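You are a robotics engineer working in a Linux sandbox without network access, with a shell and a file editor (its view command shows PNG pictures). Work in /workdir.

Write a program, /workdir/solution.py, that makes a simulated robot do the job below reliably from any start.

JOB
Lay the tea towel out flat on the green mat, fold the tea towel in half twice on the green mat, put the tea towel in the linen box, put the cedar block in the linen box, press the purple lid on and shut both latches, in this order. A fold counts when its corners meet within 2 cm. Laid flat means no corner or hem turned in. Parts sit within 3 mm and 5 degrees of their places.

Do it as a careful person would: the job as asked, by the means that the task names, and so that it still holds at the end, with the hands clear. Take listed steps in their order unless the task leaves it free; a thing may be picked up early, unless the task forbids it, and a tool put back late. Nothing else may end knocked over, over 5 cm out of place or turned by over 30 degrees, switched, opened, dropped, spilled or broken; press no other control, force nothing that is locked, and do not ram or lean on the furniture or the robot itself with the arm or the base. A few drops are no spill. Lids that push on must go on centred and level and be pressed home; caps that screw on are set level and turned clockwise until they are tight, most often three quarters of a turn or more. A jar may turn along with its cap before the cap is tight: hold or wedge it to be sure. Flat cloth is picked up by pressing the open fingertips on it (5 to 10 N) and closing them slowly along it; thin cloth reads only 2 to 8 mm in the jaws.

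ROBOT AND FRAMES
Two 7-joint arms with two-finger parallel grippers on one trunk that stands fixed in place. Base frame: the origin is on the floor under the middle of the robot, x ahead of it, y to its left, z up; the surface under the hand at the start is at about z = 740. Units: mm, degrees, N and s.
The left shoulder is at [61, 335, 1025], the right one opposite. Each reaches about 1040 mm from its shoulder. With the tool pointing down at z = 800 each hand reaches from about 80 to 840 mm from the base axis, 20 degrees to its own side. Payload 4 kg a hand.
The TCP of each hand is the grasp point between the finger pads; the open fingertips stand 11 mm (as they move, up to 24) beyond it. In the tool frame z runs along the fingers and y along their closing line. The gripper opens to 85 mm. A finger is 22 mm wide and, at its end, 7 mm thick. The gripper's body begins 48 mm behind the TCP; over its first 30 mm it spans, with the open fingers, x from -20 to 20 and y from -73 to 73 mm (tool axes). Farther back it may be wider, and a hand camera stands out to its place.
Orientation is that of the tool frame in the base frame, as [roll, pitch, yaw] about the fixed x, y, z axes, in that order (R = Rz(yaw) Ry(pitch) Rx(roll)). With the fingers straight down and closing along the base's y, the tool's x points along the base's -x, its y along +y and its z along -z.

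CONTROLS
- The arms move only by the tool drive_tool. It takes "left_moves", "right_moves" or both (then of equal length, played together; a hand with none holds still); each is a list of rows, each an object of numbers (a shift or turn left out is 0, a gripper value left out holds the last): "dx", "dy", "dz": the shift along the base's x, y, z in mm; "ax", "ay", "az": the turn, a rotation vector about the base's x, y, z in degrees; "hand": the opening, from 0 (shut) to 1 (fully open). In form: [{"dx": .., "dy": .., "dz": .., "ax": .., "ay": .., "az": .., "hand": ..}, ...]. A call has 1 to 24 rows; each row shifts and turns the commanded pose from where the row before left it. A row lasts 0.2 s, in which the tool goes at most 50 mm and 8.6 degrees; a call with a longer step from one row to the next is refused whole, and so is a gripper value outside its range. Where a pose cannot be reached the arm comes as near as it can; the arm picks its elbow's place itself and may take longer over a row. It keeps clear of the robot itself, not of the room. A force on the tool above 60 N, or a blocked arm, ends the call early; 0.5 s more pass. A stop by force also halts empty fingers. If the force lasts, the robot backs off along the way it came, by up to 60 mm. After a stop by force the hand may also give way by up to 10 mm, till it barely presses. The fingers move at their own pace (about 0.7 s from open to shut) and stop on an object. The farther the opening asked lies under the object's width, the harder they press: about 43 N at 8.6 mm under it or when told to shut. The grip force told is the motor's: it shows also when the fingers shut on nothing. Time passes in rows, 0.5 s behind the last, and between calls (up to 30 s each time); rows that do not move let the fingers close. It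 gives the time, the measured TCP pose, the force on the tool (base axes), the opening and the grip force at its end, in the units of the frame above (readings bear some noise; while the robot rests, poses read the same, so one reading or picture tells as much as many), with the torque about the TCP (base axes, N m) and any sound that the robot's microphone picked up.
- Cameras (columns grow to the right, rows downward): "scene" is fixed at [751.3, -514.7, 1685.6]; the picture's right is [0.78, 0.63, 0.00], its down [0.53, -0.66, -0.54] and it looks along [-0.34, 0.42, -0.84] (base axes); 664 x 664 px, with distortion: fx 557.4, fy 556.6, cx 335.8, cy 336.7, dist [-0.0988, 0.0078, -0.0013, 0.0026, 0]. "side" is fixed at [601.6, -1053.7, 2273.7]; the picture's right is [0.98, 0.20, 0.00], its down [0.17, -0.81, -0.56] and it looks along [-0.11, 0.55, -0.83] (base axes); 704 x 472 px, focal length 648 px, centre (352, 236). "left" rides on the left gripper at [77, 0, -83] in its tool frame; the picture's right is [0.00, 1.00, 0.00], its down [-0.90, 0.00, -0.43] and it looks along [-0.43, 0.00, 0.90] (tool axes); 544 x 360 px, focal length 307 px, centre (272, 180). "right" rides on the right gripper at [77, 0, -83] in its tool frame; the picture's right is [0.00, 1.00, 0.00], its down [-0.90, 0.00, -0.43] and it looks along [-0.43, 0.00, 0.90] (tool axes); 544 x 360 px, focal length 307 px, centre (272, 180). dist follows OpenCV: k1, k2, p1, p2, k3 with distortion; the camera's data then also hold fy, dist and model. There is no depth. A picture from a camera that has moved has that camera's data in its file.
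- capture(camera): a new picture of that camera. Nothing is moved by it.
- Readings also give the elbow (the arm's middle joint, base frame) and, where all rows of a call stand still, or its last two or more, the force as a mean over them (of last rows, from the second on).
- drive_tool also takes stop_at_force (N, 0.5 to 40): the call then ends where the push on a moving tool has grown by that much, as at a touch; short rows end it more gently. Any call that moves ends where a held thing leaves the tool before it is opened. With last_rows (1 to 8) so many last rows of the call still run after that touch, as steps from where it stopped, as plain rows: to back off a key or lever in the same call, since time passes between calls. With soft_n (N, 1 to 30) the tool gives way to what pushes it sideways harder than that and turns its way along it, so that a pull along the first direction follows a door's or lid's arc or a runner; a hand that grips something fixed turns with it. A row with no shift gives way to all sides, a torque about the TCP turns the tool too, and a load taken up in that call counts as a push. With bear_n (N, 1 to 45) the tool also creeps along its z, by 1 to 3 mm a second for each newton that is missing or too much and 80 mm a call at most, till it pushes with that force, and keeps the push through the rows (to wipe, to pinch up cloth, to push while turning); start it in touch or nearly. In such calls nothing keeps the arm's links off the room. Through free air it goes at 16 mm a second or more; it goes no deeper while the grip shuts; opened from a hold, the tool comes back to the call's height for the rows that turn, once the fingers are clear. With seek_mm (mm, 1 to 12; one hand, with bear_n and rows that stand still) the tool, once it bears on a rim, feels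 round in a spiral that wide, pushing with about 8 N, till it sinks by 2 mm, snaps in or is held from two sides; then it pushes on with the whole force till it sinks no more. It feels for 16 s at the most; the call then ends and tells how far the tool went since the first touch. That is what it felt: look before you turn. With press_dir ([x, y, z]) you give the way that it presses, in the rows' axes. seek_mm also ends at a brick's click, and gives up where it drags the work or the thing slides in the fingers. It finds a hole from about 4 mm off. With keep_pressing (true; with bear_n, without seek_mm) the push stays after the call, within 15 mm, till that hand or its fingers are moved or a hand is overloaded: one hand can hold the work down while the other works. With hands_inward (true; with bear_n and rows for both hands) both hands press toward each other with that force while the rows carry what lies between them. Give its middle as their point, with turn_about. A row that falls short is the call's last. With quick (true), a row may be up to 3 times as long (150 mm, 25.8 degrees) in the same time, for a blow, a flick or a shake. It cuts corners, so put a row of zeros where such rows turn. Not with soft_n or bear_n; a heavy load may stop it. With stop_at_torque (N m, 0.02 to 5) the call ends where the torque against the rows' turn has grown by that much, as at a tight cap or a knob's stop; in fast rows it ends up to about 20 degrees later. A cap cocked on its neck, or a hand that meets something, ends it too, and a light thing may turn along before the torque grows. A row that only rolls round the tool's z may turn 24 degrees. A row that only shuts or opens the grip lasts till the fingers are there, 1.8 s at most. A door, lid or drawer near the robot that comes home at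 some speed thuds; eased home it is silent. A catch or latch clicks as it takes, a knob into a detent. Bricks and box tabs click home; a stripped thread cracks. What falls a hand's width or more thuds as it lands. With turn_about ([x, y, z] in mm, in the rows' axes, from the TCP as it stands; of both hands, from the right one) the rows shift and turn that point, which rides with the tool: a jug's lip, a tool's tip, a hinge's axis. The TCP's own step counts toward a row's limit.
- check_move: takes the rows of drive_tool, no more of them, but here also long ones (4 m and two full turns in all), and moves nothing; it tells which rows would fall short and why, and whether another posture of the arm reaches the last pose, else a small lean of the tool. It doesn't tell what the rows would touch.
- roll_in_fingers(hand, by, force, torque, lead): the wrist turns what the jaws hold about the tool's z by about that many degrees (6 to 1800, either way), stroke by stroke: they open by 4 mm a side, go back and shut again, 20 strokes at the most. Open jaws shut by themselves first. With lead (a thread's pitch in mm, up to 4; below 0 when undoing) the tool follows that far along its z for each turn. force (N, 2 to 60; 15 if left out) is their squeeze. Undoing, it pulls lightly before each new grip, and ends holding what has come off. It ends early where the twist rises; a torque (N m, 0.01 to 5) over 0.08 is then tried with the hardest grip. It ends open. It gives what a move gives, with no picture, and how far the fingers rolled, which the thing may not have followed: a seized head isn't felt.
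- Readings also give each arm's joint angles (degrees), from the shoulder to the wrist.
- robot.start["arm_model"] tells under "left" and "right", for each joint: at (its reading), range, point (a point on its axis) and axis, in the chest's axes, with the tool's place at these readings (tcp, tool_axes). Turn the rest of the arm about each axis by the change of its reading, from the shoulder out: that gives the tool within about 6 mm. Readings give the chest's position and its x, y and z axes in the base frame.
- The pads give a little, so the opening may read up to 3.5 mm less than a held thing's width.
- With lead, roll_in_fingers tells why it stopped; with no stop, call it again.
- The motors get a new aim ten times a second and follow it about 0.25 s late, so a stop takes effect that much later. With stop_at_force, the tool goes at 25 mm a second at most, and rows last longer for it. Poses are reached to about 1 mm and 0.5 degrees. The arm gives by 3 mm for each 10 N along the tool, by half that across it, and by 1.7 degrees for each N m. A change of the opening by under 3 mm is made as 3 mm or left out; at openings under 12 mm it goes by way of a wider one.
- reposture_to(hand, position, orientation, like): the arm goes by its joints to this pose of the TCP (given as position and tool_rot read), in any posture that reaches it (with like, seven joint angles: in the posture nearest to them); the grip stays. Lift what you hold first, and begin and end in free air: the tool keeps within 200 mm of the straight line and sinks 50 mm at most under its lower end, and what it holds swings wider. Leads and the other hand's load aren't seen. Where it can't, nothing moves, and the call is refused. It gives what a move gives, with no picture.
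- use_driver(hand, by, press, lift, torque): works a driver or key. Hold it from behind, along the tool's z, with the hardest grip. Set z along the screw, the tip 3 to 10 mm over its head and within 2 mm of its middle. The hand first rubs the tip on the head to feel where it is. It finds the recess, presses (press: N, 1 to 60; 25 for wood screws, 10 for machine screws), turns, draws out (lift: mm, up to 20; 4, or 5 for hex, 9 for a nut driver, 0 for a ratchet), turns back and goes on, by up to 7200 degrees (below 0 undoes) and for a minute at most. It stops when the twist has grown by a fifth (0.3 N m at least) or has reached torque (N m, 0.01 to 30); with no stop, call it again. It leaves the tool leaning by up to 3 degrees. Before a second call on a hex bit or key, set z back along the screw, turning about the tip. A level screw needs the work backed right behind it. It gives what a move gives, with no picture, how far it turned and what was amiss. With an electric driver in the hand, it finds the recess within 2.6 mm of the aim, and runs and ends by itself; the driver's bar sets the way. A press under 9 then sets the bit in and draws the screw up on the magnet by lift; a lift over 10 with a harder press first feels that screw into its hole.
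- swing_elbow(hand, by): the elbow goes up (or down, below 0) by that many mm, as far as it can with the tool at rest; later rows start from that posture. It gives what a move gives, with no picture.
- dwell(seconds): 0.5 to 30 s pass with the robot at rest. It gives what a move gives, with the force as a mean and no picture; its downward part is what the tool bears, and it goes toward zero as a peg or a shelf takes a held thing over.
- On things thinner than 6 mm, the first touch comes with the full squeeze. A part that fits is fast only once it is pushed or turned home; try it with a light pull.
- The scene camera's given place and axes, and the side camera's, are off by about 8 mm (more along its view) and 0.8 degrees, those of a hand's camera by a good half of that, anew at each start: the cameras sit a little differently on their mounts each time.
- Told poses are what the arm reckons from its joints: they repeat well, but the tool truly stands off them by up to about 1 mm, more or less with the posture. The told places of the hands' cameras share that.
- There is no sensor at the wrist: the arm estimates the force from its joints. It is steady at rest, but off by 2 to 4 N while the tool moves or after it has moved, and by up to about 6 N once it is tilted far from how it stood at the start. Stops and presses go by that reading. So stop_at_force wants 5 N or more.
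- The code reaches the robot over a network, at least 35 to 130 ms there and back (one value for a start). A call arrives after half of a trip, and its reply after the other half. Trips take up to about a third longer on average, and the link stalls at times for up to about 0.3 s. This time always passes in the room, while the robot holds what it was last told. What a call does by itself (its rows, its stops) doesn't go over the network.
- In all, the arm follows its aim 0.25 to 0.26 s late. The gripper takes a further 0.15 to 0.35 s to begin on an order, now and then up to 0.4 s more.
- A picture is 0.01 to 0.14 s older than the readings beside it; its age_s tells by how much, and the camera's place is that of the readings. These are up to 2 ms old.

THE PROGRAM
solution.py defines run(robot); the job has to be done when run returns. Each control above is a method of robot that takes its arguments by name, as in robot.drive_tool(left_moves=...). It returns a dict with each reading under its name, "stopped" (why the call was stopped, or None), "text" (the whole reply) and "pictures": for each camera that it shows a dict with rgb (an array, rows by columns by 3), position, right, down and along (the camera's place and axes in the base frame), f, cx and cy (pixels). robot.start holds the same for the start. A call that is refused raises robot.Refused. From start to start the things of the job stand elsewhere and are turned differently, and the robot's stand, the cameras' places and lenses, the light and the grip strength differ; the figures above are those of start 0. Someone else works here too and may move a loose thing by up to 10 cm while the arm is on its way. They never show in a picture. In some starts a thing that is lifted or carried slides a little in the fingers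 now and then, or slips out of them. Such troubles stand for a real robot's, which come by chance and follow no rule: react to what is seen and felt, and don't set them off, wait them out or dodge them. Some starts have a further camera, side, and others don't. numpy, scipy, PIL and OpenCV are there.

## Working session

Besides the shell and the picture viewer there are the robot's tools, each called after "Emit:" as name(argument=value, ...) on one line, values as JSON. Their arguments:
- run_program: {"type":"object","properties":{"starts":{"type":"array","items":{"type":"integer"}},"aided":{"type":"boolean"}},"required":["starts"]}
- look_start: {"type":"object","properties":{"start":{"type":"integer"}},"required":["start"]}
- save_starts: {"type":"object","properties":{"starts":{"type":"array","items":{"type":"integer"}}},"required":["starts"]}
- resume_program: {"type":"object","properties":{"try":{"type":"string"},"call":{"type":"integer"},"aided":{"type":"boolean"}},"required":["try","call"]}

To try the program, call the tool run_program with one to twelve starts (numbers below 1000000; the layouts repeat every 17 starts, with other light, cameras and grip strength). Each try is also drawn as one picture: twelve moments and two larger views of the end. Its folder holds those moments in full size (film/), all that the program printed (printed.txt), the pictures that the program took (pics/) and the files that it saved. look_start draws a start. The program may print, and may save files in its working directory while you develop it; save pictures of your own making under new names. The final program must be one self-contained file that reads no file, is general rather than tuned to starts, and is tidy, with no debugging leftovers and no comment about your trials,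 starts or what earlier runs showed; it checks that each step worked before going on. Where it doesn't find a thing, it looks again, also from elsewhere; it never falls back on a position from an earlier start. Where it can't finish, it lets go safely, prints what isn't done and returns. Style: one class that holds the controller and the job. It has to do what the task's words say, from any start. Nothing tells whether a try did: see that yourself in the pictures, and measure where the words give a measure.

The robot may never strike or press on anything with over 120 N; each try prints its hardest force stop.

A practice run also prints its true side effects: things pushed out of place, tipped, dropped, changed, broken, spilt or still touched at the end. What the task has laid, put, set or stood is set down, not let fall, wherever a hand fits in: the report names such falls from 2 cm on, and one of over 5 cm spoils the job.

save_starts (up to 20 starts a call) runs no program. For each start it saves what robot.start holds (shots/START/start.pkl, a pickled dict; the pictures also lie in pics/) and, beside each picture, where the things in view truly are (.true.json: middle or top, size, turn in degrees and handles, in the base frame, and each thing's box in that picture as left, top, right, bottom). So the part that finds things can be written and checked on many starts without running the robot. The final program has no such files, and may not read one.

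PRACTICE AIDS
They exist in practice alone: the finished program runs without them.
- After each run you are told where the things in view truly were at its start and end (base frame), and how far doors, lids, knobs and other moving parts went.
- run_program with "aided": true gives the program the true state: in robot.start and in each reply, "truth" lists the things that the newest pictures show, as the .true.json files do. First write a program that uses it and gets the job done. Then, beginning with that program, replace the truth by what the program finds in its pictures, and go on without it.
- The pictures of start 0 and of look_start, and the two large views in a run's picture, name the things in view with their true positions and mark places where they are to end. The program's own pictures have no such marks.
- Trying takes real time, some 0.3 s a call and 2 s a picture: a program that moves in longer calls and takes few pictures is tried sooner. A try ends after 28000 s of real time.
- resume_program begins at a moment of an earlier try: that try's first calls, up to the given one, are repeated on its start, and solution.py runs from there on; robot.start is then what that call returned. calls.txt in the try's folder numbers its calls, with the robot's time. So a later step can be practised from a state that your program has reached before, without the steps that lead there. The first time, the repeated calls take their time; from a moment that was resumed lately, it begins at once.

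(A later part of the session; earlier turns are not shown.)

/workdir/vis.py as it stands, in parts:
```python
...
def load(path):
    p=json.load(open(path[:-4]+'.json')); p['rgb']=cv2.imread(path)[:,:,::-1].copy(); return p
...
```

```bash
cd /workdir && cat dev/e27.py; echo ------; cat dev/e30.py; echo ------; cat dev/lib8.py; ls runs | awk -F_ '{print $1}' | uniq -c | tail -30 | tr '\n' ' '
```

```text
ST={'white': {'scene': [0.036, 0.035, 4.627], 'right': [0.005, 0.028, 5.103], 'left': [0.021, 0.023, 4.918], 'side': [-0.086, 0.038, 4.585]}, 'mount_error': {'left': [4.967, 3.402, -4.354, 0.185, -0.129, -0.054], 'right': [3.332, -0.45, 2.471, -0.346, 0.607, 0.267]}, 'mat': [440.76, 30.33, -0.13], 'mat_size': [317.4, 449.46]}
def C(s): return np.array(s.truth['tea towel']['own_corners'])[:, :2]
def taut(s, force=4):
    way = unit(s.pose('left')[:2] - s.pose('right')[:2]) * 40
    s.move({hand: shifted(s.pose(hand), *(side * way)) for hand, side in SIDE.items()}, step=4, stop_at_force=force)
    s.trace('taut')
def pairat(s, yaws, head, span, x, y, z):
    out = {}
    for h, side in SIDE.items():
        q = np.array([x, y]) + side * span / 2 * toward(head)
        out[h] = s.aim(h, s.on_mat(*q, z + 24), yaws[h]); out[h][3] = yaws[h]
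    return out
def course(s, yaws, head, span, pts, **o):
    st = [pairat(s, yaws, head, span, *p) for p in pts]
    return s.move({h: [q[h] for q in st] for h in SIDE}, **o)
def press(s, hands, force=7):
    t = s.now['time_s']
    s.drive({h: [{}] * 7 for h in hands}, bear_n=force, press_dir=[0, 0, -1]); s.trace('down %.1f' % (s.now['time_s'] - t), hands)
def ext(w): return np.interp(w, (0, 20, 36, 44, 60, 85), (24.1, 23.9, 22.8, 21.8, 19, 11))
def pinch(s, poses, width, force=7):
    s.move({hand: shifted(pose, dz=6) for hand, pose in poses.items()}, opening=width, step=25)
    press(s, poses, force); t = s.now['time_s']
    ws = [width] + list(np.arange(width - 6, 12, -6)) + [0]
    rows = [{'dx': 0.3 * (-1) ** k, 'dz': float(ext(b) - ext(a)), 'hand': float(b / 85)} for k, (a, b) in enumerate(zip(ws, ws[1:]))] + [{}] * 3
    s.drive({hand: rows for hand in poses})
    s.trace('pinched %.1f' % (s.now['time_s'] - t), poses)
def sweep(s, h, edge, inward, width, step=2.5, force=8, gap=4, share=1.0, shove=0):
    tilt = lambda w: math.degrees(math.asin(step / (max(w, 14) + 7)))
    base = s.plan_pinch(h, np.r_[edge + inward * (width / 2 - gap - shove), MAT_Z + 2], heading(inward))
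    def at(w, d=shove):
        p = base.copy(); p[4:] += inward * tilt(w)
        p[:2] += inward * (d + (width - w) / 2 * share - 22 * math.sin(math.radians(tilt(w))))
        p[2] = MAT_Z + ext(w) + step / 2
        return p
    s.travel({h: [s.level(h), s.above(h, at(width, 0), 100), shifted(at(width, 0), dz=6)]}, opening=width)
    press(s, [h], force); t = s.now['time_s']
    ws = [width] + list(np.arange(width - 8, 12, -8)) + [0]
    pre = [s.row(at(width, 0), at(width, shove / 3))] * 3 if shove else []
    s.drive({h: pre + [dict(s.row(at(a), at(b)), hand=float(b / 85)) for a, b in zip(ws, ws[1:])] + [{}] * 3})
    s.trace('swept %.1f' % (s.now['time_s'] - t), [h])
def tip_pose(s, h, tip, yaw, lean, w):
    p = np.r_[np.asarray(tip, float) - ext(w) * tool_axes(yaw, lean)[:, 2], yaw, lean]; return p
def tilt_pinch(s, h, edge, inward, yaw, width=44, shove=12, tilt=15, force=6, start=2):
    z = MAT_Z + 3
    def at(d, t, w, dz=0): return tip_pose(s, h, np.r_[edge + inward * (start + d), z + dz], yaw, -inward * t, w)
    s.travel({h: [s.level(h), s.above(h, at(0, -3, width), 100), at(0, -3, width, 6)]}, opening=width)
    press(s, [h], force); t = s.now['time_s']
    ws = list(np.arange(width - 6, 12, -6)) + [0]
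    seq = [(shove * k / 3, -3, width) for k in range(4)] + [(shove, -3 + (tilt + 3) * k / 3, width) for k in (1, 2, 3)] + [(shove + 0.3 * (-1) ** k, tilt, w) for k, w in enumerate(ws)]
    rows = [dict(s.row(at(*a), at(*b)), hand=float(b[2] / 85)) for a, b in zip(seq, seq[1:])]
    s.drive({h: rows[:6]}); s.trace('tilted', [h]); s.shoot(h)
    s.drive({h: rows[6:] + [{}] * 3})
    s.trace('tiltpinched %.1f' % (s.now['time_s'] - t), [h])
    s.move({h: at(shove, 0, 0, 12)}, step=6)
def fold1(s, off, end=8):
    c = C(s); poses = {}; yaws = {}
    for h, a, b, o in (('left', 3, 2, 0), ('right', 0, 1, 3)):
        e1 = unit(c[b] - c[a]); e2 = np.array([e1[1], -e1[0]]); e2 *= np.sign(e2 @ (c[o] - c[a]))
        poses[h] = s.plan_pinch(h, np.r_[(c[a] + c[b]) / 2 + e2 * 13 - e1 * off, 745], heading(e1)); yaws[h] = poses[h][3]
    s.travel({'left': [s.level('left'), s.above('left', poses['left'], 130)]}, opening=44)
    s.travel({'right': [s.level('right'), s.above('right', poses['right'], 130)]}, opening=44)
    pinch(s, poses, 44)
    course(s, yaws, 0, s.span(), [(0, 20, 60), (0, 50, 190), (0, 150, 215)], step=30)
    taut(s); span = s.span() - 4
    course(s, yaws, 0, span, [(0, 110, 185), (0, 25, 120), (0, -65, 45), (0, -100, end)], step=25)
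    s.grip(SIDE, 20)
    s.move({h: [shifted(s.pose(h), 0, -6, 10), shifted(s.pose(h), 0, -15, 60)] for h in SIDE}, step=15)
    s.travel({'right': [s.level('right'), s.rest_pose('right')]})
    s.look_at_mat()
def run(robot):
    s = Dev(robot); s.restore(ST)
    try:
        x = 439
        R = s.aim('right', [x, -128 + 10, 768], -270, (0, 0))
        L = s.aim('left', [x, 70 - 17, 768], 270, (0, 0))
        s.travel({'left': [s.level('left'), shifted(L, dz=100), shifted(L, dz=6)]}, opening=44)
        press(s, ['left'], 5)
        s.drive({'left': [{'dy': -6}] * 7}); s.shoot('left')
        s.drive({'left': [{'dz': 10}] * 2 + [{'dy': 20, 'dz': 10}] * 2}); s.shoot('left')
        L = tip_pose(s, 'left', [x, 64, 745], 270, (0, 8), 44)
        pinch(s, {'left': L}, 44); s.shoot('left')
        s.move({'left': tip_pose(s, 'left', [x, 64, 760], 270, (0, 0), 0)}, step=8); s.shoot('left')
        s.travel({'right': [s.level('right'), shifted(R, dz=100)]}, opening=44)
        pinch(s, {'right': R}, 44)
        yaws = {h: s.pose(h)[3] for h in SIDE}; y = (s.pose('left')[1] + s.pose('right')[1]) / 2 - 30
        span = s.span(); y += 40
        course(s, yaws, 90, span, [(-10, y - 20, 60)], step=15); s.trace('up')
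        course(s, yaws, 90, span, [(-30, y, 130), (-130, y, 160)], step=30); s.trace('up'); s.peek('drape')
        course(s, yaws, 90, span, [(-110, y, 135), (-40, y, 98), (30, y, 55), (85, y, 22), (110, y, 12)], step=25); s.trace('laid')
        s.grip(SIDE, 24)
        s.move({h: [shifted(s.pose(h), 6, 0, 10), shifted(s.pose(h), 15, 0, 60)] for h in SIDE}, step=15)
        s.look_at_mat()
    except Exception:
        import traceback; s.say(traceback.format_exc())
------
ST={'white': {'scene': [0.036, 0.035, 4.627], 'right': [0.005, 0.028, 5.103], 'left': [0.021, 0.023, 4.918], 'side': [-0.086, 0.038, 4.585]}, 'mount_error': {'left': [4.967, 3.402, -4.354, 0.185, -0.129, -0.054], 'right': [3.332, -0.45, 2.471, -0.346, 0.607, 0.267]}, 'mat': [440.76, 30.33, -0.13], 'mat_size': [317.4, 449.46]}
def C(s): return np.array(s.truth['tea towel']['own_corners'])[:, :2]
def taut(s, force=4):
    way = unit(s.pose('left')[:2] - s.pose('right')[:2]) * 40
    s.move({hand: shifted(s.pose(hand), *(side * way)) for hand, side in SIDE.items()}, step=4, stop_at_force=force)
    s.trace('taut')
def pairat(s, yaws, head, span, x, y, z):
    out = {}
    for h, side in SIDE.items():
        q = np.array([x, y]) + side * span / 2 * toward(head)
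        out[h] = s.aim(h, s.on_mat(*q, z + 24), yaws[h]); out[h][3] = yaws[h]
    return out
def course(s, yaws, head, span, pts, **o):
    st = [pairat(s, yaws, head, span, *p) for p in pts]
    return s.move({h: [q[h] for q in st] for h in SIDE}, **o)
def press(s, hands, force=7):
    t = s.now['time_s']
    s.drive({h: [{}] * 7 for h in hands}, bear_n=force, press_dir=[0, 0, -1]); s.trace('down %.1f' % (s.now['time_s'] - t), hands)
def ext(w): return np.interp(w, (0, 20, 36, 44, 60, 85), (24.1, 23.9, 22.8, 21.8, 19, 11))
def pinch(s, poses, width, force=7):
    s.move({hand: shifted(pose, dz=6) for hand, pose in poses.items()}, opening=width, step=25)
    press(s, poses, force); t = s.now['time_s']
    ws = [width] + list(np.arange(width - 6, 12, -6)) + [0]
    rows = [{'dx': 0.3 * (-1) ** k, 'dz': float(ext(b) - ext(a)), 'hand': float(b / 85)} for k, (a, b) in enumerate(zip(ws, ws[1:]))] + [{}] * 3
    s.drive({hand: rows for hand in poses})
    s.trace('pinched %.1f' % (s.now['time_s'] - t), poses)
def sweep(s, h, edge, inward, width, step=2.5, force=8, gap=4, share=1.0, shove=0):
    tilt = lambda w: math.degrees(math.asin(step / (max(w, 14) + 7)))
    base = s.plan_pinch(h, np.r_[edge + inward * (width / 2 - gap - shove), MAT_Z + 2], heading(inward))
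    def at(w, d=shove):
        p = base.copy(); p[4:] += inward * tilt(w)
        p[:2] += inward * (d + (width - w) / 2 * share - 22 * math.sin(math.radians(tilt(w))))
        p[2] = MAT_Z + ext(w) + step / 2
        return p
    s.travel({h: [s.level(h), s.above(h, at(width, 0), 100), shifted(at(width, 0), dz=6)]}, opening=width)
    press(s, [h], force); t = s.now['time_s']
    ws = [width] + list(np.arange(width - 8, 12, -8)) + [0]
    pre = [s.row(at(width, 0), at(width, shove / 3))] * 3 if shove else []
    s.drive({h: pre + [dict(s.row(at(a), at(b)), hand=float(b / 85)) for a, b in zip(ws, ws[1:])] + [{}] * 3})
    s.trace('swept %.1f' % (s.now['time_s'] - t), [h])
def tip_pose(s, h, tip, yaw, lean, w):
    p = np.r_[np.asarray(tip, float) - ext(w) * tool_axes(yaw, lean)[:, 2], yaw, lean]; return p
def tilt_pinch(s, h, edge, inward, yaw, width=44, shove=12, tilt=15, force=6, start=2):
    z = MAT_Z + 3
    def at(d, t, w, dz=0): return tip_pose(s, h, np.r_[edge + inward * (start + d), z + dz], yaw, -inward * t, w)
    s.travel({h: [s.level(h), s.above(h, at(0, -3, width), 100), at(0, -3, width, 6)]}, opening=width)
    press(s, [h], force); t = s.now['time_s']
    ws = list(np.arange(width - 6, 12, -6)) + [0]
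    seq = [(shove * k / 3, -3, width) for k in range(4)] + [(shove, -3 + (tilt + 3) * k / 3, width) for k in (1, 2, 3)] + [(shove + 0.3 * (-1) ** k, tilt, w) for k, w in enumerate(ws)]
    rows = [dict(s.row(at(*a), at(*b)), hand=float(b[2] / 85)) for a, b in zip(seq, seq[1:])]
    s.drive({h: rows[:6]}); s.trace('tilted', [h]); s.shoot(h)
    s.drive({h: rows[6:] + [{}] * 3})
    s.trace('tiltpinched %.1f' % (s.now['time_s'] - t), [h])
    s.move({h: at(shove, 0, 0, 12)}, step=6)
def fold1(s, off, end=8):
    c = C(s); poses = {}; yaws = {}
    for h, a, b, o in (('left', 3, 2, 0), ('right', 0, 1, 3)):
        e1 = unit(c[b] - c[a]); e2 = np.array([e1[1], -e1[0]]); e2 *= np.sign(e2 @ (c[o] - c[a]))
        poses[h] = s.plan_pinch(h, np.r_[(c[a] + c[b]) / 2 + e2 * 13 - e1 * off, 745], heading(e1)); yaws[h] = poses[h][3]
    s.travel({'left': [s.level('left'), s.above('left', poses['left'], 130)]}, opening=44)
    s.travel({'right': [s.level('right'), s.above('right', poses['right'], 130)]}, opening=44)
    pinch(s, poses, 44)
    course(s, yaws, 0, s.span(), [(0, 20, 60), (0, 50, 190), (0, 150, 215)], step=30)
    taut(s); span = s.span() - 4
    course(s, yaws, 0, span, [(0, 110, 185), (0, 25, 120), (0, -65, 45), (0, -100, end)], step=25)
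    s.grip(SIDE, 20)
    s.move({h: [shifted(s.pose(h), 0, -6, 10), shifted(s.pose(h), 0, -15, 60)] for h in SIDE}, step=15)
    s.travel({'right': [s.level('right'), s.rest_pose('right')]})
    s.look_at_mat()
def run(robot):
    s = Dev(robot); s.restore(ST)
    try:
        P = {'left': tip_pose(s, 'left', [556, 104, 751], 90, (0, 0), 0), 'right': tip_pose(s, 'right', [556, -78, 751], -270, (0, 0), 0)}
        s.travel({h: [shifted(p, dz=110)] for h, p in P.items()}, opening=44); s.shoot('left'); s.shoot('right')
        s.move(P, step=20); s.grip(SIDE, 0); s.trace('shut')
        span = s.span()
        def st(x, y, z, turn, lean):
            u = toward(90 + turn)
            return {h: tip_pose(s, h, np.r_[np.array([x, y]) + k * u * span / 2, 744 + z], P[h][3] + turn, toward(-70) * lean * (k > 0), 0) for h, k in SIDE.items()}
        def go(pts, **o):
            q = [st(*p) for p in pts]; return s.move({h: [k[h] for k in q] for h in SIDE}, **o)
        go([(535, 13, 60, 0, 0), (490, 13, 170, 0, 0)], step=25); s.trace('up'); s.peek('up')
        B = np.array([474, -332.]); u = toward(-96)
        go([(*(B + u * -230), 200, 84, 0), (*(B + u * -140), 175, 84, 0)], step=30); s.trace('over'); s.peek('over')
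        go([(*(B + u * a), z, 84, l) for a, z, l in ((-80, 140, 5), (-20, 85, 10), (30, 35, 13), (48, 10, 14))], step=20); s.trace('in'); s.peek('in')
        s.grip(SIDE, 24)
        s.move({h: [shifted(s.pose(h), *(u * 4), 10), shifted(s.pose(h), *(u * 4), 110)] for h in SIDE}, step=20)
        s.travel({'left': s.rest_pose('left')})
        s.travel({'right': s.view_pose('right', np.r_[B, 744], 330, -180)}, opening=0); s.shoot('right')
    except Exception:
        import traceback; s.say(traceback.format_exc())
------
ST={'white': {'scene': [0.035999998450279236, 0.03500000014901161, 4.626999855041504], 'right': [0.004999999888241291, 0.02800000086426735, 5.103000164031982], 'left': [0.020999999716877937, 0.023000000044703484, 4.918000221252441], 'side': [-0.0860000029206276, 0.03799999877810478, 4.585000038146973]}, 'mount_error': {'left': [4.967, 3.402, -4.354, 0.185, -0.129, -0.054], 'right': [3.332, -0.45, 2.471, -0.346, 0.607, 0.267]}, 'mat': [440.76, 30.33, -0.13], 'mat_size': [317.4, 449.46]}
def pinch(s, poses, width, force=7, pace=5):
    s.move({hand: shifted(pose, dz=8) for hand, pose in poses.items()}, opening=width, step=25)
    rows = [{}] * 5 + [{'dx': 0.02, 'hand': float(w / 85)} for w in np.arange(width - pace, 12, -pace)] + [{'hand': 0}, {}, {}, {}]
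    s.drive({hand: rows for hand in poses}, bear_n=force, press_dir=[0, 0, -1])
    s.trace('pinched')
def C(s): return np.array(s.truth['tea towel']['own_corners'])[:, :2]
def taut(s, force=4):
    way = unit(s.pose('left')[:2] - s.pose('right')[:2]) * 40
    s.move({hand: shifted(s.pose(hand), *(side * way)) for hand, side in SIDE.items()}, step=4, stop_at_force=force)
    s.trace('taut')
def pinch(s, poses, width, force=7, pace=6):
    s.move({hand: shifted(pose, dz=6) for hand, pose in poses.items()}, opening=width, step=25)
    rows = [{}] * 4 + [{'dx': 0.4 * (-1) ** k, 'hand': float(w / 85)} for k, w in enumerate(np.arange(width - pace, 12, -pace))] + [{'hand': 0}, {}]
    t = s.now['time_s']
    s.drive({hand: rows for hand in poses}, bear_n=force, press_dir=[0, 0, -1])
    s.trace('pinched %.1f' % (s.now['time_s'] - t))
def pinch(s, poses, width, force=7):
    s.move({hand: shifted(pose, dz=6) for hand, pose in poses.items()}, opening=width, step=25)
    rows = [{}] * 4 + [{'dx': 0.4 * (-1) ** k, 'hand': float(w / 85)} for k, w in enumerate(np.linspace(width, 0, 4)[1:])] + [{}]
    t = s.now['time_s']
    s.drive({hand: rows for hand in poses}, bear_n=force, press_dir=[0, 0, -1])
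    s.trace('pinched %.1f' % (s.now['time_s'] - t))
def stroke(s, jobs, width=0, force=4):
    poses = {h: s.plan_pinch(h, np.r_[a, 744], heading(b - a) + 90 * (width > 0)) for h, (a, b) in jobs.items()}
    s.travel({h: [s.above(h, s.pose(h), max(0, 830 - s.pose(h)[2])), s.above(h, p, 60), shifted(p, dz=8)] for h, p in poses.items()}, opening=width)
    n = int(max(norm(b - a) for a, b in jobs.values()) / 8) + 1
    t = s.now['time_s']
    s.drive({h: [{}] * 4 + [{'dx': float((b - a)[0] / n), 'dy': float((b - a)[1] / n)}] * n for h, (a, b) in jobs.items()}, bear_n=force, press_dir=[0, 0, -1])
    s.trace('stroked %.1f' % (s.now['time_s'] - t))
    s.lift(jobs, 60, step=30)
def pairat(s, yaws, head, span, x, y, z):
    out = {}
    for h, side in SIDE.items():
        q = np.array([x, y]) + side * span / 2 * toward(head)
        out[h] = s.aim(h, s.on_mat(*q, z + 24), yaws[h]); out[h][3] = yaws[h]
    return out
def course(s, yaws, head, span, pts, **o):
    st = [pairat(s, yaws, head, span, *p) for p in pts]
    return s.move({h: [q[h] for q in st] for h in SIDE}, **o)
def sweep_pose(s, h, edge, inward, width, z=MAT_Z, tilt=5, gap=4):
    xy = edge + inward * (width / 2 - gap)
    p = s.plan_pinch(h, np.r_[xy, z + 2], heading(inward))
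    p[4:] += inward * tilt; p[:2] -= inward * 22 * math.sin(math.radians(tilt))
    return p
def sweep(s, poses, inward, width, force=7, share=1.0):
    s.move({hand: shifted(pose, dz=6) for hand, pose in poses.items()}, opening=width, step=25)
    t = s.now['time_s']
    s.drive({hand: [{}] * 2 for hand in poses}, bear_n=force, press_dir=[0, 0, -1]); s.trace('down %.1f' % (s.now['time_s'] - t)); t = s.now['time_s']
    ws = list(np.arange(width - 6, 12, -6)) + [0, 0]
    s.drive({h: [{'dx': float(3 * share * inward[h][0]), 'dy': float(3 * share * inward[h][1]), 'hand': float(w / 85)} for w in ws] + [{}] for h in poses}, bear_n=force, press_dir=[0, 0, -1])
    s.trace('pinched %.1f' % (s.now['time_s'] - t))
def press(s, hands, force=7):
    t = s.now['time_s']
    s.drive({h: [{}] * 7 for h in hands}, bear_n=force, press_dir=[0, 0, -1]); s.trace('down %.1f' % (s.now['time_s'] - t))
def ext(w): return np.interp(w, (0, 20, 36, 44, 60, 85), (24.1, 23.9, 22.8, 21.8, 19, 11))
def pinch(s, poses, width, force=7):
    s.move({hand: shifted(pose, dz=6) for hand, pose in poses.items()}, opening=width, step=25)
    press(s, poses, force); t = s.now['time_s']
    ws = [width] + list(np.arange(width - 6, 12, -6)) + [0]
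    rows = [{'dx': 0.3 * (-1) ** k, 'dz': float(ext(b) - ext(a)), 'hand': float(b / 85)} for k, (a, b) in enumerate(zip(ws, ws[1:]))] + [{}] * 3
    s.drive({hand: rows for hand in poses})
    s.trace('pinched %.1f' % (s.now['time_s'] - t))
def sweep(s, h, edge, inward, width, step=2.5, force=8, gap=4, share=1.0):
    tilt = lambda w: math.degrees(math.asin(step / (max(w, 14) + 7)))
    base = s.plan_pinch(h, np.r_[edge + inward * (width / 2 - gap), MAT_Z + 2], heading(inward))
    def at(w):
        p = base.copy(); p[4:] += inward * tilt(w)
        p[:2] += inward * ((width - w) / 2 * share - 22 * math.sin(math.radians(tilt(w))))
        p[2] = MAT_Z + ext(w) + step / 2
        return p
    s.travel({h: [s.level(h), s.above(h, at(width), 100), shifted(at(width), dz=6)]}, opening=width)
    press(s, [h], force); t = s.now['time_s']
    ws = [width] + list(np.arange(width - 8, 12, -8)) + [0]
    s.drive({h: [dict(s.row(at(a), at(b)), hand=float(b / 85)) for a, b in zip(ws, ws[1:])] + [{}] * 3})
    s.trace('swept %.1f' % (s.now['time_s'] - t), [h])
      1 013       1 014       1 015       1 016       1 017       1 018       1 019       1 020       1 021       1 022       1 023       1 024       1 025       1 026       1 027       1 028       1 029       1 030      10 031       7 032       2 033       2 034       5 035       3 036       6 037       9 038      12 039      10 040       1 041       1 042 
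```

```bash
cd /workdir && cat dev/lib9.py | head -80; cat dev/e26.py | head -60; cat dev/e44.py; cat dev/sh.py
```

```text
ST={'white': {'scene': [0.036, 0.035, 4.627], 'right': [0.005, 0.028, 5.103], 'left': [0.021, 0.023, 4.918], 'side': [-0.086, 0.038, 4.585]}, 'mount_error': {'left': [4.967, 3.402, -4.354, 0.185, -0.129, -0.054], 'right': [3.332, -0.45, 2.471, -0.346, 0.607, 0.267]}, 'mat': [440.76, 30.33, -0.13], 'mat_size': [317.4, 449.46]}
def C(s): return np.array(s.truth['tea towel']['own_corners'])[:, :2]
def taut(s, force=4):
    way = unit(s.pose('left')[:2] - s.pose('right')[:2]) * 40
    s.move({hand: shifted(s.pose(hand), *(side * way)) for hand, side in SIDE.items()}, step=4, stop_at_force=force)
    s.trace('taut')
def pairat(s, yaws, head, span, x, y, z):
    out = {}
    for h, side in SIDE.items():
        q = np.array([x, y]) + side * span / 2 * toward(head)
        out[h] = s.aim(h, s.on_mat(*q, z + 24), yaws[h]); out[h][3] = yaws[h]
    return out
def course(s, yaws, head, span, pts, **o):
    st = [pairat(s, yaws, head, span, *p) for p in pts]
    return s.move({h: [q[h] for q in st] for h in SIDE}, **o)
def press(s, hands, force=7):
    t = s.now['time_s']
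    s.drive({h: [{}] * 7 for h in hands}, bear_n=force, press_dir=[0, 0, -1]); s.trace('down %.1f' % (s.now['time_s'] - t), hands)
def ext(w): return np.interp(w, (0, 20, 36, 44, 60, 85), (24.1, 23.9, 22.8, 21.8, 19, 11))
def pinch(s, poses, width, force=7):
    s.move({hand: shifted(pose, dz=6) for hand, pose in poses.items()}, opening=width, step=25)
    press(s, poses, force); t = s.now['time_s']
    ws = [width] + list(np.arange(width - 6, 12, -6)) + [0]
    rows = [{'dx': 0.3 * (-1) ** k, 'dz': float(ext(b) - ext(a)), 'hand': float(b / 85)} for k, (a, b) in enumerate(zip(ws, ws[1:]))] + [{}] * 3
    s.drive({hand: rows for hand in poses})
    s.trace('pinched %.1f' % (s.now['time_s'] - t), poses)
def sweep(s, h, edge, inward, width, step=2.5, force=8, gap=4, share=1.0, shove=0):
    tilt = lambda w: math.degrees(math.asin(step / (max(w, 14) + 7)))
    base = s.plan_pinch(h, np.r_[edge + inward * (width / 2 - gap - shove), MAT_Z + 2], heading(inward))
    def at(w, d=shove):
        p = base.copy(); p[4:] += inward * tilt(w)
        p[:2] += inward * (d + (width - w) / 2 * share - 22 * math.sin(math.radians(tilt(w))))
        p[2] = MAT_Z + ext(w) + step / 2
        return p
    s.travel({h: [s.level(h), s.above(h, at(width, 0), 100), shifted(at(width, 0), dz=6)]}, opening=width)
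    press(s, [h], force); t = s.now['time_s']
    ws = [width] + list(np.arange(width - 8, 12, -8)) + [0]
    pre = [s.row(at(width, 0), at(width, shove / 3))] * 3 if shove else []
    s.drive({h: pre + [dict(s.row(at(a), at(b)), hand=float(b / 85)) for a, b in zip(ws, ws[1:])] + [{}] * 3})
    s.trace('swept %.1f' % (s.now['time_s'] - t), [h])
def tip_pose(s, h, tip, yaw, lean, w):
    p = np.r_[np.asarray(tip, float) - ext(w) * tool_axes(yaw, lean)[:, 2], yaw, lean]; return p
def tilt_pinch(s, h, edge, inward, yaw, width=44, shove=12, tilt=15, force=6, start=2):
    z = MAT_Z + 3
    def at(d, t, w, dz=0): return tip_pose(s, h, np.r_[edge + inward * (start + d), z + dz], yaw, -inward * t, w)
    s.travel({h: [s.level(h), s.above(h, at(0, -3, width), 100), at(0, -3, width, 6)]}, opening=width)
    press(s, [h], force); t = s.now['time_s']
    ws = list(np.arange(width - 6, 12, -6)) + [0]
    seq = [(shove * k / 3, -3, width) for k in range(4)] + [(shove, -3 + (tilt + 3) * k / 3, width) for k in (1, 2, 3)] + [(shove + 0.3 * (-1) ** k, tilt, w) for k, w in enumerate(ws)]
    rows = [dict(s.row(at(*a), at(*b)), hand=float(b[2] / 85)) for a, b in zip(seq, seq[1:])]
    s.drive({h: rows[:6]}); s.trace('tilted', [h]); s.shoot(h)
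    s.drive({h: rows[6:] + [{}] * 3})
    s.trace('tiltpinched %.1f' % (s.now['time_s'] - t), [h])
    s.move({h: at(shove, 0, 0, 12)}, step=6)
def fold1(s, off, end=8):
    c = C(s); poses = {}; yaws = {}
    for h, a, b, o in (('left', 3, 2, 0), ('right', 0, 1, 3)):
        e1 = unit(c[b] - c[a]); e2 = np.array([e1[1], -e1[0]]); e2 *= np.sign(e2 @ (c[o] - c[a]))
        poses[h] = s.plan_pinch(h, np.r_[(c[a] + c[b]) / 2 + e2 * 13 - e1 * off, 745], heading(e1)); yaws[h] = poses[h][3]
    s.travel({'left': [s.level('left'), s.above('left', poses['left'], 130)]}, opening=44)
    s.travel({'right': [s.level('right'), s.above('right', poses['right'], 130)]}, opening=44)
    pinch(s, poses, 44)
    course(s, yaws, 0, s.span(), [(0, 20, 60), (0, 50, 190), (0, 150, 215)], step=30)
    taut(s); span = s.span() - 4
    course(s, yaws, 0, span, [(0, 110, 185), (0, 25, 120), (0, -65, 45), (0, -100, end)], step=25)
    s.grip(SIDE, 20)
    s.move({h: [shifted(s.pose(h), 0, -6, 10), shifted(s.pose(h), 0, -15, 60)] for h in SIDE}, step=15)
    s.travel({'right': [s.level('right'), s.rest_pose('right')]})
    s.look_at_mat()
ST={'white': {'scene': [0.036, 0.035, 4.627], 'right': [0.005, 0.028, 5.103], 'left': [0.021, 0.023, 4.918], 'side': [-0.086, 0.038, 4.585]}, 'mount_error': {'left': [4.967, 3.402, -4.354, 0.185, -0.129, -0.054], 'right': [3.332, -0.45, 2.471, -0.346, 0.607, 0.267]}, 'mat': [440.76, 30.33, -0.13], 'mat_size': [317.4, 449.46]}
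def C(s): return np.array(s.truth['tea towel']['own_corners'])[:, :2]
def taut(s, force=4):
    way = unit(s.pose('left')[:2] - s.pose('right')[:2]) * 40
    s.move({hand: shifted(s.pose(hand), *(side * way)) for hand, side in SIDE.items()}, step=4, stop_at_force=force)
    s.trace('taut')
def pairat(s, yaws, head, span, x, y, z):
    out = {}
    for h, side in SIDE.items():
        q = np.array([x, y]) + side * span / 2 * toward(head)
        out[h] = s.aim(h, s.on_mat(*q, z + 24), yaws[h]); out[h][3] = yaws[h]
    return out
def course(s, yaws, head, span, pts, **o):
    st = [pairat(s, yaws, head, span, *p) for p in pts]
    return s.move({h: [q[h] for q in st] for h in SIDE}, **o)
def press(s, hands, force=7):
    t = s.now['time_s']
    s.drive({h: [{}] * 7 for h in hands}, bear_n=force, press_dir=[0, 0, -1]); s.trace('down %.1f' % (s.now['time_s'] - t), hands)
def ext(w): return np.interp(w, (0, 20, 36, 44, 60, 85), (24.1, 23.9, 22.8, 21.8, 19, 11))
def pinch(s, poses, width, force=7):
    s.move({hand: shifted(pose, dz=6) for hand, pose in poses.items()}, opening=width, step=25)
    press(s, poses, force); t = s.now['time_s']
    ws = [width] + list(np.arange(width - 6, 12, -6)) + [0]
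    rows = [{'dx': 0.3 * (-1) ** k, 'dz': float(ext(b) - ext(a)), 'hand': float(b / 85)} for k, (a, b) in enumerate(zip(ws, ws[1:]))] + [{}] * 3
    s.drive({hand: rows for hand in poses})
    s.trace('pinched %.1f' % (s.now['time_s'] - t), poses)
def sweep(s, h, edge, inward, width, step=2.5, force=8, gap=4, share=1.0, shove=0):
    tilt = lambda w: math.degrees(math.asin(step / (max(w, 14) + 7)))
    base = s.plan_pinch(h, np.r_[edge + inward * (width / 2 - gap - shove), MAT_Z + 2], heading(inward))
    def at(w, d=shove):
        p = base.copy(); p[4:] += inward * tilt(w)
        p[:2] += inward * (d + (width - w) / 2 * share - 22 * math.sin(math.radians(tilt(w))))
        p[2] = MAT_Z + ext(w) + step / 2
        return p
    s.travel({h: [s.level(h), s.above(h, at(width, 0), 100), shifted(at(width, 0), dz=6)]}, opening=width)
    press(s, [h], force); t = s.now['time_s']
    ws = [width] + list(np.arange(width - 8, 12, -8)) + [0]
    pre = [s.row(at(width, 0), at(width, shove / 3))] * 3 if shove else []
    s.drive({h: pre + [dict(s.row(at(a), at(b)), hand=float(b / 85)) for a, b in zip(ws, ws[1:])] + [{}] * 3})
    s.trace('swept %.1f' % (s.now['time_s'] - t), [h])
def tip_pose(s, h, tip, yaw, lean, w):
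    p = np.r_[np.asarray(tip, float) - ext(w) * tool_axes(yaw, lean)[:, 2], yaw, lean]; return p
def tilt_pinch(s, h, edge, inward, yaw, width=44, shove=12, tilt=15, force=6, start=2):
    z = MAT_Z + 3
    def at(d, t, w, dz=0): return tip_pose(s, h, np.r_[edge + inward * (start + d), z + dz], yaw, -inward * t, w)
    s.travel({h: [s.level(h), s.above(h, at(0, -3, width), 100), at(0, -3, width, 6)]}, opening=width)
    press(s, [h], force); t = s.now['time_s']
    ws = list(np.arange(width - 6, 12, -6)) + [0]
    seq = [(shove * k / 3, -3, width) for k in range(4)] + [(shove, -3 + (tilt + 3) * k / 3, width) for k in (1, 2, 3)] + [(shove + 0.3 * (-1) ** k, tilt, w) for k, w in enumerate(ws)]
    rows = [dict(s.row(at(*a), at(*b)), hand=float(b[2] / 85)) for a, b in zip(seq, seq[1:])]
    s.drive({h: rows[:6]}); s.trace('tilted', [h]); s.shoot(h)
    s.drive({h: rows[6:] + [{}] * 3})
    s.trace('tiltpinched %.1f' % (s.now['time_s'] - t), [h])
    s.move({h: at(shove, 0, 0, 12)}, step=6)
def fold1(s, off, end=8):
    c = C(s); poses = {}; yaws = {}
    for h, a, b, o in (('left', 3, 2, 0), ('right', 0, 1, 3)):
        e1 = unit(c[b] - c[a]); e2 = np.array([e1[1], -e1[0]]); e2 *= np.sign(e2 @ (c[o] - c[a]))
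        poses[h] = s.plan_pinch(h, np.r_[(c[a] + c[b]) / 2 + e2 * 13 - e1 * off, 745], heading(e1)); yaws[h] = poses[h][3]
    s.travel({'left': [s.level('left'), s.above('left', poses['left'], 130)]}, opening=44)
def run(robot):
    s = Dev(robot); s.resume()
    try:
        for k in range(3):
            t = s.look_at_mat(); f = t and s.towel_frame(t)
            if not f or k == 2: break
            s.pull_corners(f)
    except Exception:
        import traceback; s.say(traceback.format_exc()[-600:])
import sys; sys.path.insert(0,'/workdir/dev')
from off import *
# usage: sh.py RUN tags|cams|all size ncols [numbers]   (square crops round the mat; look_at_* shown from above)
run,cam=sys.argv[1],sys.argv[2].split(','); size=int(sys.argv[3]); n=int(sys.argv[4]); only=[int(v) for v in sys.argv[5].split(',')] if len(sys.argv)>5 else None
ims=[]
for r in sorted(glob.glob(f'runs/{run}*'),key=lambda r:int(r.split('start')[1])):
    s=int(r.split('start')[1]); j=job(s); row=[]
    for i,c in enumerate(caps(r)):
        if only and i+1 not in only: continue
        if c['tag']!='calibrate' and (c['cam'] in cam or c['tag'] in cam or 'all' in cam):
            p=dev(j,c); H=size*3//4
            if c['tag'].startswith('look_at') and j.mat is not None:
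                mid=j.mat[:2]+[15,0] if c['tag']!='look_at_heap' else j.on_plane(p,[[272,140]],740)[0]
                xy=j.grid(mid,(195,260)); im=draw(j,p,None,745,tr(c,'tea towel'),xy) if 0 else None
                uv=j.project(p,np.dstack([xy,np.full(xy.shape[:2],745)])).reshape(xy.shape).astype(np.float32)
                im=cv2.remap(p['rgb'],uv,None,cv2.INTER_LINEAR)[::-1,::-1]
            elif c['cam'] in ('scene','side'):
                u,v=project(c,[[j.mat[0],j.mat[1]-(250 if c["tag"] in ("over","in","box") else 0),830]])[0].astype(int); a=np.pad(c['rgb'],((200,200),(200,200),(0,0)))
                im=a[v+200-120:v+200+120,u+200-160:u+200+160]
            else: im=c['rgb'][:,32:512]
            im=cv2.resize(im,(size,H),interpolation=cv2.INTER_AREA if im.shape[1]>size else cv2.INTER_CUBIC)
            im=np.clip(im*(170/np.percentile(im,90)),0,255).astype(np.uint8)
            cv2.putText(im,f"{s}:{i+1} {c['tag']}",(3,14),0,.45,(255,255,0),1); row.append(im)
    if row: ims+=row+([row[0]*0]*(-len(row)%n) if len(row)>1 else [])
save('v/a.png',sheet(ims,n))
```

```bash
cd /workdir && python3 - <<'E'
import json,glob
for s in (0,3,7,11):
    for t in json.load(open(glob.glob(f'shots/{s}/pics/*scene*.true.json')[0])) if isinstance(json.load(open(glob.glob(f'shots/{s}/pics/*scene*.true.json')[0])),list) else json.load(open(glob.glob(f'shots/{s}/pics/*scene*.true.json')[0]))['things']:
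        if any(k in t['name'] for k in ('basket','dish','ball','box','mat')) and 'latch' not in t['name'] and 'lid' not in t['name']: print(s,t['name'],t.get('centre') or t.get('top'),t['size'],t.get('yaw'))
E
grep -h "pinched" runs/040*/log.txt | head -12 | cut -c1-220; grep -h "frame" runs/04[0-2]*/log.txt | tail -12 | cut -c1-220
```

```text
0 green mat [390.0, -20.0, 743.0] [450.0, 320.0] -90.0
0 linen box [425.0, -368.0, 744.0] [232.0, 170.0] -180.0
0 linen box [425.0, -368.0, 775.0] [282.0, 212.0, 70.0] -180.0
0 tennis ball [656.0, -239.0, 778.0] [66.0, 66.0, 66.0] 125.0
0 ball dish [656.0, -239.0, 755.0] [92.0, 92.0, 30.0] -55.0
3 green mat [390.0, -20.0, 743.0] [450.0, 320.0] -90.0
3 linen box [425.0, -368.0, 744.0] [232.0, 170.0] -180.0
3 linen box [425.0, -368.0, 775.0] [282.0, 212.0, 70.0] -180.0
3 tennis ball [688.0, -258.0, 778.0] [66.0, 66.0, 66.0] 61.0
3 ball dish [688.0, -258.0, 755.0] [92.0, 92.0, 30.0] -119.0
7 green mat [390.0, -20.0, 743.0] [450.0, 320.0] -90.0
7 linen box [425.0, -368.0, 744.0] [232.0, 170.0] -180.0
7 linen box [425.0, -368.0, 775.0] [282.0, 212.0, 70.0] -180.0
7 tennis ball [667.0, -262.0, 778.0] [66.0, 66.0, 66.0] 104.0
7 ball dish [667.0, -262.0, 755.0] [92.0, 92.0, 30.0] -76.0
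11 green mat [490.0, 30.0, 743.0] [450.0, 320.0] -90.0
11 linen box [525.0, -318.0, 744.0] [232.0, 170.0] 180.0
11 linen box [525.0, -318.0, 775.0] [282.0, 212.0, 70.0] 180.0
11 tennis ball [760.0, -161.0, 778.0] [66.0, 66.0, 66.0] 82.0
11 ball dish [760.0, -161.0, 755.0] [92.0, 92.0, 30.0] -98.0
[44s 81r] pinched L [727,31,767,78,-4,-20] z=767.4 F=[-0.3,2.8,7.5] w=4.0 g=4 
[84s 196r] pinched R [441,-58,769,-84,0,0] z=768.9 F=[-1.3,1.9,7.2] w=3.6 g=4 
[118s 287r] pinched R [399,-60,769,-198,1,0] z=769.1 F=[-1.2,-0.4,6.4] w=5.3 g=4 
[148s 363r] pinched L [369,-84,770,222,0,-1] z=770.3 F=[0.8,-1.2,5.2] w=2.3 g=24 
[199s 494r] pinched L [350,112,769,128,0,0] z=769.1 F=[-0.6,1.0,9.0] w=5.0 g=5 
[231s 615r] pinched R [458,-53,769,-94,0,0] z=769.0 F=[0.3,1.2,6.3] w=3.6 g=3 
[270s 728r] pinched L [507,-13,769,18,0,0] z=769.3 F=[-0.2,4.9,9.1] w=4.3 g=5 
[303s 842r] pinched R [357,7,770,-120,0,0] z=770.1 F=[-0.5,1.5,4.6] w=4.0 g=4 
[339s 964r] pinched R [394,-94,769,-198,0,0] z=768.9 F=[2.1,2.3,3.8] w=5.0 g=3 
[34s 72r] pinched L [665,60,766,102,1,0] z=765.9 F=[-0.5,-0.1,3.8] w=6.0 g=5 
[74s 206r] pinched R [528,11,770,-81,0,0] z=769.8 F=[0.8,-1.2,6.9] w=10.8 g=30 
[106s 304r] pinched R [429,-45,769,-200,0,0] z=769.2 F=[-0.6,0.9,7.4] w=6.4 g=3 
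[200s 468r] frame [[270.0, 176.0], [495.0, 172.0], [503.0, -215.0], [276.0, -221.0]] dent 16.6 bare [3.8, 2.5, 3.0, 4.2] lack [23.4, 29.1]
[216s 498r] frame [[262.0, 169.0], [500.0, 182.0], [507.0, -213.0], [272.0, -227.0]] dent 2.4 bare [3.8, 3.9, 3.4, 4.3] lack [24.9, 10.6]
[231s 524r] frame [[264.0, 170.0], [504.0, 178.0], [512.0, -223.0], [273.0, -227.0]] dent 4.1 bare [3.7, 2.2, 4.2, 4.3] lack [13.7, 12.6]
[268s 648r] frame [[279.0, 166.0], [505.0, 184.0], [530.0, -213.0], [291.0, -221.0]] dent 21.9 bare [2.2, 4.1, 4.1, 3.7] lack [23.8, 20.8]
[285s 688r] frame [[278.0, 166.0], [506.0, 183.0], [531.0, -214.0], [292.0, -221.0]] dent 19.9 bare [2.6, 4.2, 4.1, 3.7] lack [22.6, 21.4]
[301s 724r] frame [[276.0, 180.0], [507.0, 183.0], [529.0, -214.0], [291.0, -210.0]] dent 15.3 bare [3.4, 4.1, 4.2, 3.9] lack [10.6, 30.8]
[202s 3r] frame [[270.0, 176.0], [495.0, 172.0], [502.0, -216.0], [275.0, -221.0]] dent 16.1 bare [3.8, 2.5, 3.0, 4.3] lack [24.0, 28.9]
[219s 48r] frame [[271.0, 176.0], [491.0, 176.0], [534.0, -217.0], [275.0, -221.0]] dent 5.5 bare [3.6, 2.6, 4.1, 4.2] lack [6.7, 27.6]
[236s 81r] frame [[248.0, 171.0], [495.0, 170.0], [525.0, -224.0], [247.0, -223.0]] dent 4.5 bare [4.0, 2.2, 4.2, 3.8] lack [-3.3, 14.1]
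[287s 3r] frame [[299.0, 176.0], [512.0, 180.0], [510.0, -218.0], [298.0, -215.0]] dent 9.8 bare [3.2, 3.4, 3.6, 3.2] lack [31.9, 29.2]
[303s 55r] frame [[255.0, 185.0], [514.0, 179.0], [511.0, -217.0], [254.0, -214.0]] dent 16.5 bare [0.0, 3.2, 3.4, 3.3] lack [3.0, 7.2]
[320s 89r] frame [[254.0, 183.0], [531.0, 182.0], [528.0, -216.0], [254.0, -214.0]] dent 16.0 bare [0.0, 3.5, 3.5, 3.3] lack [-4.9, -4.4]
```

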